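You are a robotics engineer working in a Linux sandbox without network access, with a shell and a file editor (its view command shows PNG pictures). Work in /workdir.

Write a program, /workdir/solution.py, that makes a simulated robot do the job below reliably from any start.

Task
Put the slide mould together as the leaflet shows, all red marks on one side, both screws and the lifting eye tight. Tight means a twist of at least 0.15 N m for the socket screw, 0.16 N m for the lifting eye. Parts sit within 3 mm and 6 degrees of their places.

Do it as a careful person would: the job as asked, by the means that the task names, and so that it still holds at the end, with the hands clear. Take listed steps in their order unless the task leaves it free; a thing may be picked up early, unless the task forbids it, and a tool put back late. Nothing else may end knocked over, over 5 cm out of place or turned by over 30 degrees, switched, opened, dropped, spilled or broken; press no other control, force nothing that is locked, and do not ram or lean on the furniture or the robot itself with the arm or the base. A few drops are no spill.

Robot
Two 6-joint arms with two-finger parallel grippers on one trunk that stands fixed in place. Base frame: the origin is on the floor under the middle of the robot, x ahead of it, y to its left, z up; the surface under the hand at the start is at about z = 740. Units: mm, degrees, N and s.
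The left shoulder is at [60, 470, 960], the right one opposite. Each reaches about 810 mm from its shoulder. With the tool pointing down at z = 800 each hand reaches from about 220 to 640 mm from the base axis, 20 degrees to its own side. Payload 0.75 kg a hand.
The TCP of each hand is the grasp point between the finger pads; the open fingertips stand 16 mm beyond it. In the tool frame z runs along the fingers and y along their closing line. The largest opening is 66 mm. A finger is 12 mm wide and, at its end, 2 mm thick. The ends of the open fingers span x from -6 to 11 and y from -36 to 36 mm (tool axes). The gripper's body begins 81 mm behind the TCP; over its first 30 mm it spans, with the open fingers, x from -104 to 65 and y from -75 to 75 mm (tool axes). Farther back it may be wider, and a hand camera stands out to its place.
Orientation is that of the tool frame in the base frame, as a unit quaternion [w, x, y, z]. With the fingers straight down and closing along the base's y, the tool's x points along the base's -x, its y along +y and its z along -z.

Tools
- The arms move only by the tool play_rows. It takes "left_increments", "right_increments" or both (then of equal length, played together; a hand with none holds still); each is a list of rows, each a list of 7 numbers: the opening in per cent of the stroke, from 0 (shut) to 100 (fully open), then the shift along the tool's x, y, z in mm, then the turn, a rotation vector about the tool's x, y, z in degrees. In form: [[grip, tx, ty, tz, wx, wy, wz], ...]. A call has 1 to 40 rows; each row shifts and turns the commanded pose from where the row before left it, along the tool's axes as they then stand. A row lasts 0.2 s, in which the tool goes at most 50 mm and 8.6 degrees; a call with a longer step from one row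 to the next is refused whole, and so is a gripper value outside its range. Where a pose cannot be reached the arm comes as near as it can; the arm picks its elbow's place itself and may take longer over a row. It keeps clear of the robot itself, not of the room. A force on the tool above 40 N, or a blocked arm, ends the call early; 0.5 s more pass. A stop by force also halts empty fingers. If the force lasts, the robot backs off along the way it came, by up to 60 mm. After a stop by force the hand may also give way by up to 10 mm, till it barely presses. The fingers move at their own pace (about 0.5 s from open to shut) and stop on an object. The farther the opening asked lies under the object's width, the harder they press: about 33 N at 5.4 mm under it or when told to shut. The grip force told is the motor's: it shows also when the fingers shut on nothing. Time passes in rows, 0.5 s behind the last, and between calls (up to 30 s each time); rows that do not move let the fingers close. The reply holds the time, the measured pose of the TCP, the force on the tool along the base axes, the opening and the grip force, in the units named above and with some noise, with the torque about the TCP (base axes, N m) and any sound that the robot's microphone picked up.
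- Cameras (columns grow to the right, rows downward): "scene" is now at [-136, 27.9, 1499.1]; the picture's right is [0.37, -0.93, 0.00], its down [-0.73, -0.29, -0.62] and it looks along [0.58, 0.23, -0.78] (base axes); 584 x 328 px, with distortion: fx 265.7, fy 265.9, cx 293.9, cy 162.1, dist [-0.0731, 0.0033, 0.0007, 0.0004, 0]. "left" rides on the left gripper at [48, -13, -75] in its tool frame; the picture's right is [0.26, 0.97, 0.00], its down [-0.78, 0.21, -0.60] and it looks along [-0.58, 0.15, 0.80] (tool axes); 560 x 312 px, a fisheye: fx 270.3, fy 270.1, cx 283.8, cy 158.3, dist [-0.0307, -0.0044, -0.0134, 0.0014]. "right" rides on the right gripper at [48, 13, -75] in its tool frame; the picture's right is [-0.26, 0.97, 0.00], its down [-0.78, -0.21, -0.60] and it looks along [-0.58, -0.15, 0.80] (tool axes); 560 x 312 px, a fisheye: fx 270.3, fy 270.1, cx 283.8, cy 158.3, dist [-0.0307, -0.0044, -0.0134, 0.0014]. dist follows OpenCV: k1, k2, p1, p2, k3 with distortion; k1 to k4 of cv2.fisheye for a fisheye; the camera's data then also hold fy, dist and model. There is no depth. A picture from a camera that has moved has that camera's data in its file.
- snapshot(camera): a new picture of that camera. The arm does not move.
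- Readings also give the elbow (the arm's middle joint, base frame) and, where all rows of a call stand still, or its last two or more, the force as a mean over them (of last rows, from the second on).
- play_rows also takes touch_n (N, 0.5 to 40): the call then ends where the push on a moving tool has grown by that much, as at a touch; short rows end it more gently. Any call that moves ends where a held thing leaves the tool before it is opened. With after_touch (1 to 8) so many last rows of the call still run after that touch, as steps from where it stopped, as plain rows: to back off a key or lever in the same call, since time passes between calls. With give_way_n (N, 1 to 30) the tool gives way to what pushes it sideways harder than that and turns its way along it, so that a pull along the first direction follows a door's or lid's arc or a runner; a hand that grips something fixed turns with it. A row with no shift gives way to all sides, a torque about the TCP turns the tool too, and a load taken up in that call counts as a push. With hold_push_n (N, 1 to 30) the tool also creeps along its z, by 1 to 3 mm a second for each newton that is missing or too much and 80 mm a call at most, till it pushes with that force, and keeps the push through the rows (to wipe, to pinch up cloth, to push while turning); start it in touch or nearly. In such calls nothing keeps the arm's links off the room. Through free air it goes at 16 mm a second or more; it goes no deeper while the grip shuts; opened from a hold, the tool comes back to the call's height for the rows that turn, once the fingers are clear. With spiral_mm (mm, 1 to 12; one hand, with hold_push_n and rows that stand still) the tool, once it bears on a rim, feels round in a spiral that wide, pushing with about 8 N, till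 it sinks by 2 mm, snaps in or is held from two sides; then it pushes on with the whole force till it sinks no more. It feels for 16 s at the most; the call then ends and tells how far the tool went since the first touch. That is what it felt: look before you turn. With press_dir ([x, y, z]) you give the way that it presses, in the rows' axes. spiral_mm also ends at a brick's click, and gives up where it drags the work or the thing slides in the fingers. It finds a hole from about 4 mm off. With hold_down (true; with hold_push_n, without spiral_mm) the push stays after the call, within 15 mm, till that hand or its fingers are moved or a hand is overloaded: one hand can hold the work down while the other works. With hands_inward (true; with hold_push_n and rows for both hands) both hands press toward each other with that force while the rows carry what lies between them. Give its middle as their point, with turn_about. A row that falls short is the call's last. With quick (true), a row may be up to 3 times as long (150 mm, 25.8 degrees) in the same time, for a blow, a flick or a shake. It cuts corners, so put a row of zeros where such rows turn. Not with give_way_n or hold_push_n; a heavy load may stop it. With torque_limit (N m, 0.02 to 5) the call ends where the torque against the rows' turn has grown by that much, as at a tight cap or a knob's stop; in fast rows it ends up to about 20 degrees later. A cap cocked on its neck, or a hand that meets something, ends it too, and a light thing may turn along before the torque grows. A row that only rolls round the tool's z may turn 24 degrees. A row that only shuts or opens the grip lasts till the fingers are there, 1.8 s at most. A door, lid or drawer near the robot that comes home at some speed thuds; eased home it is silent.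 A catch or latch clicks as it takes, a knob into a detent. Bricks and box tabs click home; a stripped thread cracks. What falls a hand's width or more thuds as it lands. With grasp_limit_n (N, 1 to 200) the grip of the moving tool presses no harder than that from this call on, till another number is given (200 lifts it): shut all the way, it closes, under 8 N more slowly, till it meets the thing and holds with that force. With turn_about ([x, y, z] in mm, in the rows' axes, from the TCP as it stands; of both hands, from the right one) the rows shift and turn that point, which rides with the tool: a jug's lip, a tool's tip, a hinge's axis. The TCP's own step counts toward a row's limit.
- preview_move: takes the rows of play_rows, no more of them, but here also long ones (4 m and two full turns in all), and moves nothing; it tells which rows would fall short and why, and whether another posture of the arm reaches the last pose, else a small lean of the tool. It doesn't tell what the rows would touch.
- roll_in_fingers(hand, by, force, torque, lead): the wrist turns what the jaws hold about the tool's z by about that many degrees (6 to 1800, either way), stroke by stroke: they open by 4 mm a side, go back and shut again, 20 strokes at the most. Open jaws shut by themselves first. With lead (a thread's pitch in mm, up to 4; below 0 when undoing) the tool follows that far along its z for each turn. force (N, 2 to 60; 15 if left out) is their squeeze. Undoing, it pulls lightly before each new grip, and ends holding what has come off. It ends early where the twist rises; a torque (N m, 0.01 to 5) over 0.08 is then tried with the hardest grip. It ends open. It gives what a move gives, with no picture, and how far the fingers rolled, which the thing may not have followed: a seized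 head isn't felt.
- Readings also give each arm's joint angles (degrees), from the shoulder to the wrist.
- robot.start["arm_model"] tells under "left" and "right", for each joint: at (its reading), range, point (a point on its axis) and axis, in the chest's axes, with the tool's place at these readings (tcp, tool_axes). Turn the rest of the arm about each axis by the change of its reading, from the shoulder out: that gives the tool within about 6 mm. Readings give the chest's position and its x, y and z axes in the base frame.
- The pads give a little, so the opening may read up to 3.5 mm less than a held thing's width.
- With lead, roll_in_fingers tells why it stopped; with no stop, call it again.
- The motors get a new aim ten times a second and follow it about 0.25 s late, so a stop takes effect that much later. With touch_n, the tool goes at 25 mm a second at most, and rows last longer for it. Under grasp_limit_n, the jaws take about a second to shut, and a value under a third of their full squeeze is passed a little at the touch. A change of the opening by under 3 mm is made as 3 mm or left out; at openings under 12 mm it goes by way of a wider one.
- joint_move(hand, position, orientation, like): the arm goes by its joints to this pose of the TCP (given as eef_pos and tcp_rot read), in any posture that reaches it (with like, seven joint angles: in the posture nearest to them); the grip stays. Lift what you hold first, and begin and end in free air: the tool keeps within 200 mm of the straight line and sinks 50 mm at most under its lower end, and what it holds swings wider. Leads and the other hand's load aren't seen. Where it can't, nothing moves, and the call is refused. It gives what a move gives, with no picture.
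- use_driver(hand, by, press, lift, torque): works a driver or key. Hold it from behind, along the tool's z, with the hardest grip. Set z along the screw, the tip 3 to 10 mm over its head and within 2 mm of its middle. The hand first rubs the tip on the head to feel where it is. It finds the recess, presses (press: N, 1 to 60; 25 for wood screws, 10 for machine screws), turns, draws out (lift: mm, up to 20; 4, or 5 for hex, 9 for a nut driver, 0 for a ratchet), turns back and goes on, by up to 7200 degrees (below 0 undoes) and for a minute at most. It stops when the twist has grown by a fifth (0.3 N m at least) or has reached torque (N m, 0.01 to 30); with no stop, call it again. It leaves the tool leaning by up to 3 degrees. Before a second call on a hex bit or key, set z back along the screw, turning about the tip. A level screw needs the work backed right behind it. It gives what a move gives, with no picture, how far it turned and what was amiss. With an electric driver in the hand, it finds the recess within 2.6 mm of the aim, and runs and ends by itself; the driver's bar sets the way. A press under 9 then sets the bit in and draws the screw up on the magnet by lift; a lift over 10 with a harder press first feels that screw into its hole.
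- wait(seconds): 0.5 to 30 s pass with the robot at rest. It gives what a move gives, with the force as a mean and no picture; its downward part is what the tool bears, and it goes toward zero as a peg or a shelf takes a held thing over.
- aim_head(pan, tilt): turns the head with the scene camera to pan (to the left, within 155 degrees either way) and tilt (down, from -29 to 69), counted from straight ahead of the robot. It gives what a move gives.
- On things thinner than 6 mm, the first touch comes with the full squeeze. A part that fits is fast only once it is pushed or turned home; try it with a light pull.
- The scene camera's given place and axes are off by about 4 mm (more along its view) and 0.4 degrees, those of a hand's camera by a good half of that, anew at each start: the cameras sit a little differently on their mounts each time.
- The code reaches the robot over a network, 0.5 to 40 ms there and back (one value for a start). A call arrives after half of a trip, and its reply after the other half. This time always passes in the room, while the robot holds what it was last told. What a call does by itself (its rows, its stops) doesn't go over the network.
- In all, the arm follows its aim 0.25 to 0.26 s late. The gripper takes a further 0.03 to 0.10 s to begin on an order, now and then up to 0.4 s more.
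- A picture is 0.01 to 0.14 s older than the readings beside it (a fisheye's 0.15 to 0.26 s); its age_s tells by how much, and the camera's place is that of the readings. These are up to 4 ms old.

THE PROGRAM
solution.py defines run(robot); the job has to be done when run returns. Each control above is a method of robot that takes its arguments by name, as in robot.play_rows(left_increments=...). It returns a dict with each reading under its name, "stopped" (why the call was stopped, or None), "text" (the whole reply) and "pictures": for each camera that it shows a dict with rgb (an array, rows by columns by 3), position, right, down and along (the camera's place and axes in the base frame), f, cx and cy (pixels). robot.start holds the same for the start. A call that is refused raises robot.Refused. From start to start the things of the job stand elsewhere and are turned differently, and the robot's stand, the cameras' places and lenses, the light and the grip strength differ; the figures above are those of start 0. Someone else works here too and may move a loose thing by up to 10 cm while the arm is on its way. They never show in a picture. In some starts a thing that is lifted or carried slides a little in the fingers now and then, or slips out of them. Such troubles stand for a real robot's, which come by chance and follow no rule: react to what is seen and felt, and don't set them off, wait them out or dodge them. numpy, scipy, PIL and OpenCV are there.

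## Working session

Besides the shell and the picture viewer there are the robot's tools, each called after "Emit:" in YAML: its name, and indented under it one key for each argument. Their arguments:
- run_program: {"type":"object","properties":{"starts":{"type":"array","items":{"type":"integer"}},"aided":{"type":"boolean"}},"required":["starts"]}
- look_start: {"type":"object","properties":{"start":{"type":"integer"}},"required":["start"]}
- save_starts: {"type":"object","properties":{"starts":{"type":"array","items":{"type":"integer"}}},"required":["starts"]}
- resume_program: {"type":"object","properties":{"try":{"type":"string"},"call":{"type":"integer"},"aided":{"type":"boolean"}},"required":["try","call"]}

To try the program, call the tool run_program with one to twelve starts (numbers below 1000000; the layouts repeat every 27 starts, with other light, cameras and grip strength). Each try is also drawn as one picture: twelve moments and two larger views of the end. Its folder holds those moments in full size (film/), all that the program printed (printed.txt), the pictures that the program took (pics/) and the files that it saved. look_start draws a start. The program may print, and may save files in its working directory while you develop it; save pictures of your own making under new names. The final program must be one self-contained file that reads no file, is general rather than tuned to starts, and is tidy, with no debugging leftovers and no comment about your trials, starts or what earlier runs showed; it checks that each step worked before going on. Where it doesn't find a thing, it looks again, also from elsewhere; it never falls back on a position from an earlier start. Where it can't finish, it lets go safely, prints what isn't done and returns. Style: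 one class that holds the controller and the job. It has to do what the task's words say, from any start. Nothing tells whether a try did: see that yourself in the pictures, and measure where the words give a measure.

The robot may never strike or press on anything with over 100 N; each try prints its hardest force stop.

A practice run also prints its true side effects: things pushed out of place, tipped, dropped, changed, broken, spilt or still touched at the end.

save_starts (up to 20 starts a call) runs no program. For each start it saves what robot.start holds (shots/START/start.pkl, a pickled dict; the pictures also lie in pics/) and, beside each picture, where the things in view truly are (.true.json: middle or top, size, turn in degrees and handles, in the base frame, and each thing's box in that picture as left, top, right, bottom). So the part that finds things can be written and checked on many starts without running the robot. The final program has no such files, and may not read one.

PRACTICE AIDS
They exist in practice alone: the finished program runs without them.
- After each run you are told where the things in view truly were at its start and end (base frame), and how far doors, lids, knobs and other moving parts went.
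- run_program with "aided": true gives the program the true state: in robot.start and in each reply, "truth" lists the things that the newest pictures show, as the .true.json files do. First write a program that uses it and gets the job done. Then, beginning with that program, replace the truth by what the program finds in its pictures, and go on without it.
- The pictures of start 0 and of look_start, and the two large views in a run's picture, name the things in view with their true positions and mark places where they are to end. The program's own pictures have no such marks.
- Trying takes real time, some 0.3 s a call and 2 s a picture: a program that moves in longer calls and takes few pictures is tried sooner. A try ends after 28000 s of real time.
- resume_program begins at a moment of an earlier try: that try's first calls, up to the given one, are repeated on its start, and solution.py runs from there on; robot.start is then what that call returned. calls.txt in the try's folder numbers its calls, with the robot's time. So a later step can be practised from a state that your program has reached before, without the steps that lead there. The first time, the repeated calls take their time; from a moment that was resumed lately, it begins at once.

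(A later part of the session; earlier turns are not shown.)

```bash
cd /workdir; ls old | tail -3; mkdir -p old/src14 && cp src/*.py old/src14/; grep -A30 Traceback /tmp/mock3/out.txt | head -60; wc -l src/*.py
```

```text
src8
src9
src_v1
Traceback (most recent call last):
  File "/workdir/src/f_job.py", line 1417, in persist
    if step(*details):
       ~~~~^^^^^^^^^^
  File "/workdir/src/f_job.py", line 1360, in hop
    self.find(thing)
    ~~~~~~~~~^^^^^^^
  File "/workdir/src/f_job.py", line 806, in find
    if thing.pose is None and (thing.searches == SEARCHES or not self.locate(thing)):
                                                                 ~~~~~~~~~~~^^^^^^^
  File "/workdir/dev/mock.py", line 95, in l
    if part.name!='eye': return _l(s,part)
                                ~~^^^^^^^^
  File "/workdir/src/f_job.py", line 785, in locate
    or follow(self.scene, self.area, 5) or any(search(point, 340) for point in sweep)):
                                           ~~~^^^^^^^^^^^^^^^^^^^^^^^^^^^^^^^^^^^^^^^
  File "/workdir/src/f_job.py", line 785, in <genexpr>
    or follow(self.scene, self.area, 5) or any(search(point, 340) for point in sweep)):
                                               ~~~~~~^^^^^^^^^^^^
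  File "/workdir/src/f_job.py", line 767, in search
    return follow(view, square(point, distance / 2), 2)
  File "/workdir/src/f_job.py", line 747, in follow
    for guess in self.guesses(view, part, area, 10):
                 ~~~~~~~~~~~~^^^^^^^^^^^^^^^^^^^^^^
  File "/workdir/src/f_job.py", line 426, in guesses
    found += self.proppings(bare, thing, area if view.fisheye else square(thing.last[:3, 3], 120))
             ~~~~~~~~~~~~~~^^^^^^^^^^^^^^^^^^^^^^^^^^^^^^^^^^^^^^^^^^^^^^^^^^^^^^^^^^^^^^^^^^^^^^^
  File "/workdir/src/f_job.py", line 446, in proppings
    poses = np.array([come_to_rest(tops, kind, pose) for pose in poses[np.argsort(-colours(poses))[:250]]] or [thing.last])
                                                                                   ~~~~~~~^^^^^^^
  File "/workdir/src/f_job.py", line 438, in colours
--
Traceback (most recent call last):
  File "/workdir/src/f_job.py", line 1417, in persist
    if step(*details):
       ~~~~^^^^^^^^^^
  File "/workdir/src/f_job.py", line 1360, in hop
    self.find(thing)
    ~~~~~~~~~^^^^^^^
  File "/workdir/src/f_job.py", line 806, in find
    if thing.pose is None and (thing.searches == SEARCHES or not self.locate(thing)):
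                                                                 ~~~~~~~~~~~^^^^^^^
  File "/workdir/dev/mock.py", line 95, in l
    if part.name!='eye': return _l(s,part)
                                ~~^^^^^^^^
  File "/workdir/src/f_job.py", line 785, in locate
    or follow(self.scene, self.area, 5) or any(search(point, 340) for point in sweep)):
                                           ~~~^^^^^^^^^^^^^^^^^^^^^^^^^^^^^^^^^^^^^^^
  File "/workdir/src/f_job.py", line 785, in <genexpr>
    or follow(self.scene, self.area, 5) or any(search(point, 340) for point in sweep)):
                                               ~~~~~~^^^^^^^^^^^^
  File "/workdir/src/f_job.py", line 767, in search
    return follow(view, square(point, distance / 2), 2)
  File "/workdir/src/f_job.py", line 747, in follow
    for guess in self.guesses(view, part, area, 10):
                 ~~~~~~~~~~~~^^^^^^^^^^^^^^^^^^^^^^
  File "/workdir/src/f_job.py", line 426, in guesses
    found += self.proppings(bare, thing, area if view.fisheye else square(thing.last[:3, 3], 120))
             ~~~~~~~~~~~~~~^^^^^^^^^^^^^^^^^^^^^^^^^^^^^^^^^^^^^^^^^^^^^^^^^^^^^^^^^^^^^^^^^^^^^^^
  File "/workdir/src/f_job.py", line 446, in proppings
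   204 src/a_geom.py
```

```bash
cd /workdir; cat src/f_job.py | sed -n 1,520p
```

```text
# ---------------------------------------------------------------- the job

TABLE_AREA = (170, 760, -440, 660)
TABLE_MIDDLE = np.array([380, 120, TABLE])
NUDGE = 125.0
TRIES = 20
SEARCHES = 4
RISKY = 45.0
OUT_OF_REACH = 'out of reach'
PITCH = 1.25
SLIPS = ([(0, 0, 0, 0, 4), (0, 0, 0, 0, 9), (7, 0, 0, 0, 6), (-7, 0, 0, 0, 6), (0, 0, 0, -5, 4), (0, 0, 0, 5, 4),
          (0, 5, 0, 0, 6), (0, -5, 0, 0, 6), (0, 0, 0, -10, 4), (0, 0, 0, 11, 4), (0, 0, 7, 0, 5), (0, 0, -7, 0, 5)]
         + [(pitch, 0, 0, 0, 6) for pitch in (15, -15, 26, -26)])
WASHER_SLIPS = [(0, 0, aside, 0, 2) for aside in (0, 2.5, -2.5, 5, -5, 7.5, -7.5)]
PECKS = [(0, 0), (0, 0), (1.4, 0), (-1.4, 0), (0, 1.4), (0, -1.4), (1.8, 1.8), (-1.8, -1.8), (1.8, -1.8), (-1.8, 1.8)]
LEANINGS = [frame(5 * Z, turn(turn(Z * way) @ X * angle)) @ frame(-5 * Z) for angle in (7, 13) for way in range(0, 360, 45)]
ROCKING = [(ahead, aside, 0) for aside in (0, 1.5, -1.5, 3, -3) for ahead in (3.5, -3.5)]
REVERSED = flat(0, 0, 0, 180)
RUN_UP = np.array([0.45, 0.7, 0.7, 0.9, 0.9, 0.9])
SURVEY = {'left': [('base', 0, 0), ('base', 0, -70), ('base', 0, 70), ('top plate', 0, 0), ('cavity plate', -15, 0),
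                   ('top plate', 15, 60)],
          'right': [('rack', 0, 0), ('rack', 0, 70), ('rack', -15, -70), ('core', -10, 0), ('base', 20, 0),
                    ('base', 20, 60)]}


def new_thing(name, on=None, place=None):
    """It stands at place on another thing, or on the table; pose is None while it is held or lost.

    goal is the seat that it is meant for. A lost part was last seen or felt at the pose last, and may have dropped into one of its homes.
    felt: it has just been felt to go into its seat. stuck: it is in its seat, but not as it should be."""
    return Record(name=name, kind=KINDS[name], shape=SHAPES[name], pose=None, on=on, place=place, seat=None, last=None,
                  goal=None, homes=[], tried=[], searches=0, turned=0.0, felt=False, stuck=False, done=False)


def square(point, half):
    return point[0] - half, point[0] + half, point[1] - half, point[1] + half


def coloured(view, kind, pose):
    """Tells whether a picture lacks grey where a yellow or red part would be."""
    grey = sample(view, view.colours['grey'], carry(pose, kind.marks[0][0][2])[None]).mean()
    return kind.colour not in ('yellow', 'red') or grey < 0.6


def marked(view, kind, pose):
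    """How much red a picture shows where a plate's mark would be."""
    return sample(view, view.colours['red'], carry(pose, kind.marks[0][2][2])[None]).mean()


def credible(kind, guess, colour):
    """Tells whether a guess shows enough of a thing's colour, or else fits its edges beyond doubt."""
    return guess.colour > colour or guess.score > (0.57 if kind.name == 'eye' else 0.67) and not kind.name.endswith('plug')


def propped(thing, pose):
    """Tells whether a large thing at a pose would be off the table, with no level place under it."""
    height = pose[2, 3] - TABLE
    return thing.kind.large and thing.on is None and height > (4 if angle_between(pose[:3, 2], Z) > 1.5 else 8)


def middle_of(thing, pose=None):
    return carry(thing.pose if pose is None else pose, thing.kind.middle)


class MouldJob:
    """Works the robot's arms and cameras, and puts the slide mould together with them."""

    def __init__(self, robot):
        self.robot, self.now = robot, robot.start
        self.arms = [new_arm('left', 1), new_arm('right', -1)]
        self.things = [new_thing(name) for name in ('base', 'top plate', 'cavity plate', 'core', 'rack', 'insert', 'bush', 'eye',
                                                    'key rest')]
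        self.base, self.rack = self.thing('base'), self.thing('rack')
        self.things += [new_thing(name, self.rack, frame(place)) for name, place in RACKED]
        self.wall = np.zeros((len(MAP_X), len(MAP_Y)))
        self.offside = self.clutter = self.wall > 0
        self.area, self.scene, self.before, self.calibrated, self.ready = TABLE_AREA, None, None, False, False

    # ------------------------------------------------------------ readings and moves

    def call(self, tool, **options):
        reply = getattr(self.robot, tool)(**options)
        if 'time_s' in reply:
            self.now = reply
        self.record(tool, options, reply)  #D
        return reply

    def reading(self, arm, name):
        return self.now[f'{arm.name}_{name}']

    def told_pose(self, arm):
        return pose_of(self.reading(arm, 'eef_pos'), self.reading(arm, 'tcp_rot'))

    def joints(self, arm):
        """The joint angles as read; the tool's pose tells them more finely than their own readings."""
        joints, spare = solve(arm.told, self.told_pose(arm))
        return joints if spare > 0.5 else np.delete(self.reading(arm, 'joint angles'), 2)

    def tool(self, arm):
        """Where the tool truly is."""
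        return pose_at(arm, self.joints(arm) + arm.zeros)

    def move_joints(self, arm, aim):
        """Takes the command straight to joint angles. Gives why it was stopped, or None."""
        pose = pose_at(arm.told, aim)
        position, orientation = pose[:3, 3].round(1), np.roll(Rotation.from_matrix(pose[:3, :3]).as_quat(), 1).round(3)
        stop = self.call('joint_move', hand=arm.name, position=position.tolist(), orientation=orientation.tolist(),
                         like=np.insert(aim, 2, 0).tolist())['stopped']
        arm.aim, arm.command = None if stop else aim, pose_of(position, orientation)
        return stop

    def sync(self, arm):
        """Sets the command, which is no longer known after a stop, to a pose at which the arm stays where it is."""
        joints, arm.aim = self.joints(arm), None
        try:
            self.move_joints(arm, joints - lag_at(arm, joints, np.zeros(6)))
        except self.robot.Refused:
            arm.aim = None
            self.log('  sync refused')  #D
        if arm.aim is None:
            arm.aim, arm.command = self.joints(arm), self.told_pose(arm)

    def after_stop(self, arm, stop):
        for other in self.arms:
            other.aim = None
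        self.sync(arm)
        if arm.part and 'left the tool' in str(stop):
            self.miss(arm)

    def steer(self, arm, aim):
        """Takes the command a short way by the joints, which is more exact than by rows."""
        try:
            stop = self.move_joints(arm, aim)
        except self.robot.Refused:
            self.log('  steer refused')  #D
            self.play(arm, [aim])
        else:
            if stop:
                self.after_stop(arm, stop)

    def play(self, arm, aims=(), still=0, **options):
        """Takes the command through joint angles, then holds it for some rows. Gives why it was stopped, or None.

        The robot rounds rows to tenths, so each row makes up for the rounding of the one before."""
        if arm.aim is None:
            self.sync(arm)
        steps = []
        for joints in aims:
            start, end = arm.command, pose_at(arm.told, joints)
            step = step_between(start, end)
            count = int(max(np.linalg.norm(step[:3]) / 48, np.linalg.norm(step[3:]) / 8.3)) + 1
            for index in range(count):
                steps.append(step_between(arm.command, between(start, end, (index + 1) / count)).round(1).tolist())
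                arm.command = moved(arm.command, np.array(steps[-1]))
        rows = [[100 * arm.opening / STROKE, *step] for step in steps + [[0] * 6] * still]
        aim, arm.aim = [arm.aim, *aims][-1], None
        for first in range(0, len(rows), 40):
            reply = self.call('play_rows', **{f'{arm.name}_increments': rows[first:first + 40]}, **options)
            stop = reply['stopped'] or (OUT_OF_REACH if OUT_OF_REACH in reply['text'] else None)
            if stop or 'hold_push_n' in options:
                self.after_stop(arm, stop)
                return stop
        arm.aim = aim
        return None

    def ahead_of_lag(self, arm, path):
        """The commands that take the arm through true joint angles, and how far each joint runs one way at the end."""
        if arm.aim is None:
            self.sync(arm)
        here = self.joints(arm)
        lag, run, aims = here - arm.aim, np.zeros(6), []
        for joints in path - arm.zeros:
            change = joints - here
            run = np.where(change * run >= 0, run + change, change)
            lag = lag + (lag_at(arm, joints, change) - lag) * (1 - np.exp(-np.abs(change) / 0.2))
            aims.append(joints - lag)
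            here = joints
        return aims, run

    def glide(self, arm, path, free=True, **options):
        """Takes the arm through true joint angles. In free air it learns its lag, and must get there."""
        goal = pose_at(arm, path[-1])
        if arm.load and arm.load.mass > 0.5:
            eased = spare_shoulder(arm, self.joints(arm) + arm.zeros, path)
            gaps = [clearance(arm, self.room(), np.array([pose_at(arm, joints) for joints in way]), bulk(arm)) for way in (path, eased)]
            if free and (gaps[1] < np.minimum(0, gaps[0] - 6)).any():
                raise RuntimeError(f'the {arm.part.name} is too heavy to be carried there')
            path = eased
        aims, run = self.ahead_of_lag(arm, path)
        arm.parked = False
        stop = self.play(arm, aims, **options)
        self.note_lag(arm, path[-1] - arm.zeros, run, free and not stop)  #D
        if free and stop and (stop != OUT_OF_REACH or np.linalg.norm((self.tool(arm) - goal)[:3, 3]) > 12):
            raise RuntimeError(f'the {arm.name} arm did not get there: {stop}')
        if free and not stop:
            learn_lag(arm, path[-1] - arm.zeros, run, self.joints(arm) - arm.aim)
        return stop

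    def sink(self, arm, level, lag=None):
        """Goes on straight down to a level, with the lag that the joints have had on the way down, or have now."""
        start, lag = self.tool(arm), self.joints(arm) - arm.aim if lag is None else lag
        self.steer(arm, joint_path(arm, [raised(start, level - start[2, 3])])[0] - arm.zeros - lag)

    def line(self, arm, pose, step=15, **options):
        return self.glide(arm, joint_path(arm, straight(arm, self.tool(arm), pose, step)), **options)

    def rise(self, arm, height):
        """Goes straight up, slowly at first."""
        start = self.tool(arm)
        self.line(arm, raised(start, 10), 4, free=False)
        self.line(arm, raised(start, height), 8)

    def travel(self, arm, pose):
        """Takes the tool to a pose, over all that stands in its way, with the other arm parked."""
        for other in self.arms:
            if other is not arm:
                self.park(other)
        self.glide(arm, way_to(arm, self.room(), self.tool(arm), pose))

    def park(self, arm):
        if not arm.parked:
            self.glide(arm, way_to(arm, self.room(), self.tool(arm), arm.park))
            arm.parked = True

    def grip(self, arm, opening):
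        """Moves the fingers, and gives the opening that they come to."""
        arm.opening = opening
        for _ in range(3):
            if not self.play(arm, still=3):
                break
        return self.reading(arm, 'opening')

    def pinch(self, arm):
        """Shuts the fingers while their tips press lightly on what a thin part lies on."""
        rows = [[100 * arm.opening / STROKE] + [0] * 6] * 6 + [[0] * 7] * 5
        self.call('play_rows', **{f'{arm.name}_increments': rows}, hold_push_n=6, press_dir=self.down(arm))
        arm.aim = None
        return self.grip(arm, 0)

    def down(self, arm):
        """Straight down, in the tool's axes."""
        return (-self.told_pose(arm)[2, :3]).tolist()

    def seek(self, arm, force):
        """Feels for a hole in a spiral, pressing straight down."""
        self.play(arm, still=10, hold_push_n=force, spiral_mm=4, press_dir=self.down(arm))

    # ------------------------------------------------------------ what stands where

    def thing(self, name):
        return next(thing for thing in self.things if thing.name == name)

    def riders(self, thing):
        return [other for other in self.things if other.on is thing]

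    def standing(self, but=None):
        """The things whose places are known, leaving out one and what it carries."""
        return [thing for thing in self.things
                if thing.pose is not None and (but is None or (thing is not but and thing.on is not but))]

    def room(self, but=None, besides=()):
        return new_room([*self.standing(but), *besides], self.wall, self.clutter, self.area[3] - 70)

    def settle(self, thing, pose):
        """Notes where a thing is, and with it all that it carries. None: its place isn't known."""
        if pose is not None and thing.kind.large and thing.on is None and not (self.ready and propped(thing, pose)):
            pose = flat(*pose[:2, 3], TABLE, yaw_of(pose))
        thing.pose = pose
        for rider in self.riders(thing):
            rider.pose = None if pose is None else pose @ rider.place

    def lodge(self, part, home):
        """Notes that a part stands at a place on another thing."""
        part.on, part.place, part.seat = home.on, home.place, home.seat
        self.settle(part, home.on.pose @ home.place)

    def uproot(self, thing):
        """Notes that a thing is no longer where it was."""
        thing.last = thing.pose
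        thing.homes = [Record(on=thing.on, place=thing.place, seat=thing.seat)] if thing.on else []
        thing.on = thing.seat = None
        self.settle(thing, None)

    def miss(self, arm):
        """Notes that the held part has gone."""
        part, arm.part, arm.load = arm.part, None, None
        part.last = self.tool(arm) @ arm.hold
        raise RuntimeError(f'the {part.name} slipped out of the fingers')

    # ------------------------------------------------------------ looking

    def look(self, arm):
        """A picture from a hand's camera. The first ones tell, by the fingers, how the camera is mounted."""
        self.call('wait', seconds=0.5)
        view = new_view(self.call('snapshot', camera=arm.name)['pictures'][arm.name])
        arm.opening_read = self.reading(arm, 'opening')
        if len(arm.mounts) < 6 and not arm.part:
            told = view.pose = inverse(self.told_pose(arm)) @ view.pose
            fingers = new_body(finger_shape(arm.opening_read), np.eye(4))
            found = fit(view, [fingers], told, (2, 2, 3.5, 0.25, 0.25, 0.25), 6)
            arm.mounts.append((found.score, step_between(found.pose, told)))
            best = max(score for score, _ in arm.mounts)
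            arm.mount = moved(told, np.median([step for score, step in arm.mounts if score > best - 0.08], 0))
            self.log('mount', arm.name, found.score, arm.mounts[-1][1])  #D
        arm.view = view
        self.note_view(arm, view)  #D
        return aimed(arm, self.tool(arm), arm.opening_read)

    def look_at(self, arms, tools_of, bodies):
        """Looks at some bodies from the first safe pose, among those offered for each arm, that shows them well."""
        room, offers = self.room(), []
        for arm in arms:
            points = bulk(arm)
            for rank, tool in enumerate(tools_of(arm)):
                tool = within_reach(arm, tool)
                cost = posture_costs(arm, tool)
                if np.isfinite(cost) and clearance(arm, room, tool[None], points)[0] > (8 if self.calibrated else 40):
                    view = aimed(arm, tool, max(arm.opening, arm.opening_read if arm.part else 0))
                    others = self.near(bodies[0].pose[:3, 3]) + [body for body in bodies if not hasattr(body, 'kind')]
                    shown = sum(len(visible(view, body, others)) for body in bodies)
                    offers.append((shown, rank + 0.3 * cost + arm.parked, arm, tool))
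        if not offers:
            raise RuntimeError('there is no place from which to look')
        most = max(offer[0] for offer in offers)
        _, _, arm, tool = min((offer for offer in offers if offer[0] >= 0.7 * most), key=lambda offer: offer[1])
        self.travel(arm, tool)
        return self.look(arm)

    def look_over(self, arms, body, point, distance, rolls=(0, 80, -80)):
        """Looks at a body from well above it."""
        return self.look_at(arms, lambda arm: viewpoints(arm, point, distance, (0, -20, 20, 40, 55), rolls), [body])

    def near(self, point, but=None):
        return [thing for thing in self.standing(but)
                if np.linalg.norm(thing.pose[:2, 3] - point[:2]) < (300 if thing.kind.large else 150)]

    def measure(self, view, thing, pose, doubt, spread=None):
        """Fits a thing, with all that it carries, to a picture, starting from a pose."""
        kind, lying = thing.kind, spread is None and not thing.kind.large
        if lying:
            grazing = ramp(angle_between(view.pose[:3, 3] - pose[:3, 3], Z), 50, 70)
            spread = (5, 5, 2 * grazing, 0, 0, 0 if kind.round and abs(pose[2, 2]) > 0.9 else 10)
        elif spread is None and not view.fisheye:
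            spread = (5, 5, 0 if self.calibrated else 5, 0, 0, 4)
        elif spread is None and self.ready and propped(thing, pose):
            spread = (6, 6, 5, 4, 4, 4)
        elif spread is None:
            spread = (5, 5, 1.5, 0.3, 0.3, 3) if self.calibrated else (12, 12, 12, 4, 4, 4)
        riders = [new_body(rider.shape, pose @ rider.place) for rider in self.riders(thing)]
        origin = frame(middle_of(thing, pose))
        others = self.near(origin[:3, 3], thing)
        found = fit(view, [new_body(kind.shape, pose)] + riders, origin, spread, doubt, others)
        if thing.name == 'eye' and pose[2, 2] < 0.7:
            tinted = fit(view, [new_body(SHAPES['grey of the eye'], pose)], origin, spread, doubt, others, True)
            found = tinted if tinted.score > found.score - 0.15 else found
        found.pose = found.pose @ inverse(origin) @ pose
        if lying:
            found.pose[2, 3] = pose[2, 3]
        return found

    def marks(self, thing, rest):
        """The colours by which a thing shows: on the rack, those of its parts; on the base, those of its highest plate."""
        riders = self.riders(thing)
        plates = [rider for rider in riders if rider.name.endswith('plate')]
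        if plates:
            plate = max(plates, key=lambda rider: rider.place[2, 3])
            return [(colour, weight, points if colour == 'any' else carry(plate.place, points))
                    for colour, weight, points in plate.kind.marks[0]]
        marks = list(thing.kind.marks[rest])
        for rider in riders if thing is self.rack else []:
            for colour, weight, points in rider.kind.marks[0]:
                points = carry(rider.place, points)
                share = {'pin': 0.05, 'washer': 0.1, 'screw': 0.2}.get(rider.name, 0.25)
                marks.append((colour, weight * share, points[points[:, 2] > 22][:10]))
        return [mark for mark in marks if len(mark[2])]

    def hidden(self, places):
        """Tells which places lie behind the leaflets."""
        return self.wall[cells_of(places)] > 25

    def grounds(self, thing, area):
        """The level places within an area on which a thing may lie: the table and, if it gets carried, the large things."""
        grounds = [new_ground(area, self.standing(thing), blind=self.hidden,
                              allowed=lambda places: (self.wall[cells_of(places)] == 0)
                              & (thing.kind.large | (places[..., 0] < 270) | ~self.offside[cells_of(places)]))]
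        large = [other for other in self.standing(thing) if other.kind.decks and thing.kind.grasps and self.calibrated]
        tops = cv2.morphologyEx(heights_of(large, self.wall), cv2.MORPH_CLOSE, disc(70 if thing.kind.large else 0))
        for other, deck in [(other, deck) for other in large for deck in other.kind.decks]:
            floor, points = other.pose[2, 3] + deck, carry(other.pose, other.kind.points)
            low, high = np.maximum(points.min(0)[:2], area[::2]), np.minimum(points.max(0)[:2], area[1::2])
            if (low < high).all() and (np.abs(tops - floor) < 1).any():
                others = [body for body in self.standing(thing)
                          if body is not other and carry(body.pose, body.kind.crown)[2] > floor + 1]
                grounds.append(new_ground((low[0], high[0], low[1], high[1]), others, floor, other.on or other,
                                          lambda places: np.abs(tops[cells_of(places)] - places[..., 2]) < 1))
        return grounds

    def guesses(self, view, thing, area, count=3):
        """Where, within an area, a picture may show a thing; the likeliest first.

        They are found by colour, by edges in a close picture, and from where the thing last was."""
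        kind, found, grounds = thing.kind, [], self.grounds(thing, area)
        close = view.fisheye and bool(kind.grasps) and not kind.name.endswith('plate')
        bare = wiped(view, self.standing(thing)) if close else view
        for index, rest in enumerate(kind.rests + kind.perches):
            size, marks = np.ptp(carry(rest, kind.points), axis=0), self.marks(thing, index)
            turns = [0] if kind.round and abs(rest[2, 2]) > 0.9 else range(0, 360, 5 if size[:2].max() > 55 else 15)
            pitch = 3 if kind.large else 1.25 if view.fisheye else 2
            perched = index >= len(kind.rests)
            for ground in grounds[perched:]:
                poses = [] if perched else spot(view, marks, ground, turns, pitch, 2 if ground.on else count)
                if close and size[2] < 30 or kind.grasps and size[2] < 31 and not ground.on:
                    poses += scan(bare, kind.shape, rest, ground, turns, 0.8 * pitch, 2 if ground.on else 4)
                if perched:
                    poses = [spins[colour_scores(view, marks, ground, spins).argmax()] for spins in (spins_of(pose, 4) for pose in poses)]
                if kind.large and thing.last is not None and not ground.on:
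                    poses.append(flat(*thing.last[:2, 3], TABLE, yaw_of(thing.last)))
                for pose in poses:
                    guess = self.measure(view if thing.name == 'eye' else bare, thing, pose @ rest, 2.5 * pitch)
                    guess.colour = colour_scores(view, marks, ground, np.array([pose, guess.pose @ inverse(rest)])) @ (0.3, 0.7)
                    guess.on = ground.on
                    if thing.name == 'washer' and ground.on is self.base:
                        guess.colour = kind.plain + 0.01
                    found.append(guess)
        if kind.large and kind.grasps and thing.last is not None:
            found += self.proppings(bare, thing, area if view.fisheye else square(thing.last[:3, 3], 120))
        found.sort(key=lambda guess: -guess.score * (2 if view.fisheye else 1) - guess.colour)
        self.note_guesses(view, thing, found)  #D
        return found

    def proppings(self, view, thing, area):
        """Where, within an area, a picture may show a large part that has fallen partly onto other things."""
        kind, others = thing.kind, self.standing(thing)
        tops, marks, found = new_room(others, self.wall, self.clutter).near, kind.marks[0], []

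        def colours(poses):
            shown = [(kind.colour, 0.35, marks[0][2]), ('wood', -0.5, marks[0][2])] + marks[2:3]
            return (colour_scores(view, shown, new_ground(area, blind=self.hidden), poses)
                    + 0.65 * colour_scores(view, marks[:2], new_ground(area, others, blind=self.hidden), poses))

        places = grid(np.arange(*area[:2], 8), np.arange(*area[2:], 8), 0).reshape(-1, 3)
        poses = np.repeat([flat(0, 0, 0, yaw_of(thing.last) + yaw) for yaw in range(-60, 61, 6)], len(places), 0)
        poses[:, :3, 3] = np.tile(places, (21, 1))
        poses[:, 2, 3] = (TABLE + tops[cells_of(spread_over(poses, kind.underside[::3]))].max(1)) / 2
        poses = poses[poses[:, 2, 3] > TABLE + 2]
        poses = np.array([come_to_rest(tops, kind, pose) for pose in poses[np.argsort(-colours(poses))[:250]]] or [thing.last])
        while len(poses) and len(found) < 8:
            start = poses[colours(poses).argmax()]
            poses = poses[np.abs(spread_over(poses, kind.points) - carry(start, kind.points)).max((1, 2)) > 14]
            guess = self.measure(view, thing, self.measure(view, thing, start, 10, (8, 8, 8, 6, 6, 6)).pose, 4, (4,) * 6)
            guess.colour, guess.on = colours(guess.pose[None])[0], None
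            found.append(guess)
        return [guess for guess in found if guess.pose[2, 3] > TABLE + 4]

    def adopt(self, thing, guess):
        """Notes that a thing lies where a guess has it."""
        thing.on, thing.place = guess.on, guess.on and inverse(guess.on.pose) @ guess.pose
        self.settle(thing, guess.pose)

    def track(self, view, thing, widely=True):
        """Tells whether a picture shows a thing at its known place or, widely, as far off as someone may have moved it."""
        found = self.measure(view, thing, thing.pose, 5)
        if thing.name.endswith('plate') and marked(view, thing.kind, found.pose @ REVERSED) > marked(view, thing.kind, found.pose) + 0.5:
            found = self.measure(view, thing, found.pose @ REVERSED, 5)
        if thing.name == 'pin' and widely and found.pose[2, 2] < 0.5:
            other = self.measure(view, thing, found.pose @ frame(2 * thing.kind.middle, turn(180 * Y)), 2)
            self.log('  pin ends', found.score, other.score)  #D
            found = other if other.score > found.score + 0.015 else found
        found.on = None
        self.note_fit('track', view, thing, found)  #D
        if found.score < (0.56 if thing.name in ('eye', 'base') else 0.65) and widely:
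            for guess in self.guesses(view, thing, square(thing.pose[:3, 3], NUDGE)):
                likely = thing.kind.grasps and not thing.name.endswith('plate') or guess.pose[:3, 0] @ thing.pose[:3, 0] > 0.5
                if likely and guess.score > found.score + 0.05 and credible(thing.kind, guess, thing.kind.plain / 2):
                    found = guess
        if found.score > thing.kind.sure:
            self.adopt(thing, found)
        return found.score > thing.kind.sure

    def keep_up_with(self, view, arm, thing):
        """Tracks a thing in a close picture, and else in one from farther off. Tells whether the close one did."""
        if self.track(view, thing):
            return True
        if not self.track(self.look_over([arm], thing, middle_of(thing), 300), thing):
            self.uproot(thing)
            raise RuntimeError(f'the {thing.name} is not where it was')
        return False

    def leanings(self, view, part, rack):
        """Fits for a screw that leans in its wide hole, with the rack at a pose."""
        if part.name != 'screw' or part.on is not self.rack or part.place[2, 3] > 10:
            return []
        hole = min((place for name, place in RACKED if name == 'screw'), key=lambda place: abs(place[0] - part.place[0, 3]))
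        return [self.measure(view, part, rack @ frame(hole) @ leaning, 3, (1, 1, 0, 3, 3, 0)) for leaning in LEANINGS]

    def sight(self, view, part):
        """Tells whether a picture shows a part on the thing that carries it, and notes just where."""
        found = self.measure(view, part, part.pose, 3, (2, 2, 0, 0, 0, 0 if part.kind.round and part.pose[2, 2] > 0.9 else 6))
        if found.score < 0.55:
            found = max([found] + self.leanings(view, part, part.on.pose), key=lambda other: other.score + 0.1 * (other is found))
        self.note_fit('sight', view, part, found)  #D
        seen = found.score > (0.55 if part.name == 'washer' and part.on is self.base else 0.35)
        if seen:
            part.pose, part.place = found.pose, inverse(part.on.pose) @ found.pose
        return seen

    def pose_under(self, view, part):
        """Where a picture shows the thing that carries a part, whatever has become of the part."""
        carrier, part.on = part.on, None
        found = self.measure(view, carrier, carrier.pose, 3)
        part.on = carrier
        self.note_fit('under', view, carrier, found)  #D
        return found.pose if found.score > 0.45 else carrier.pose

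    def inspect(self, part):
        """Looks how a part lies at its noted place on the base or the rack; tells whether it is there."""
        kind, carrier, seat = part.kind, part.on, part.seat
        if part.name == 'washer' and carrier is self.base:
            return self.make_out(part)
        nominal = seat.place @ flat(0, 0, 0, yaw_of(part.place) * seat.spins) if seat else part.place
```

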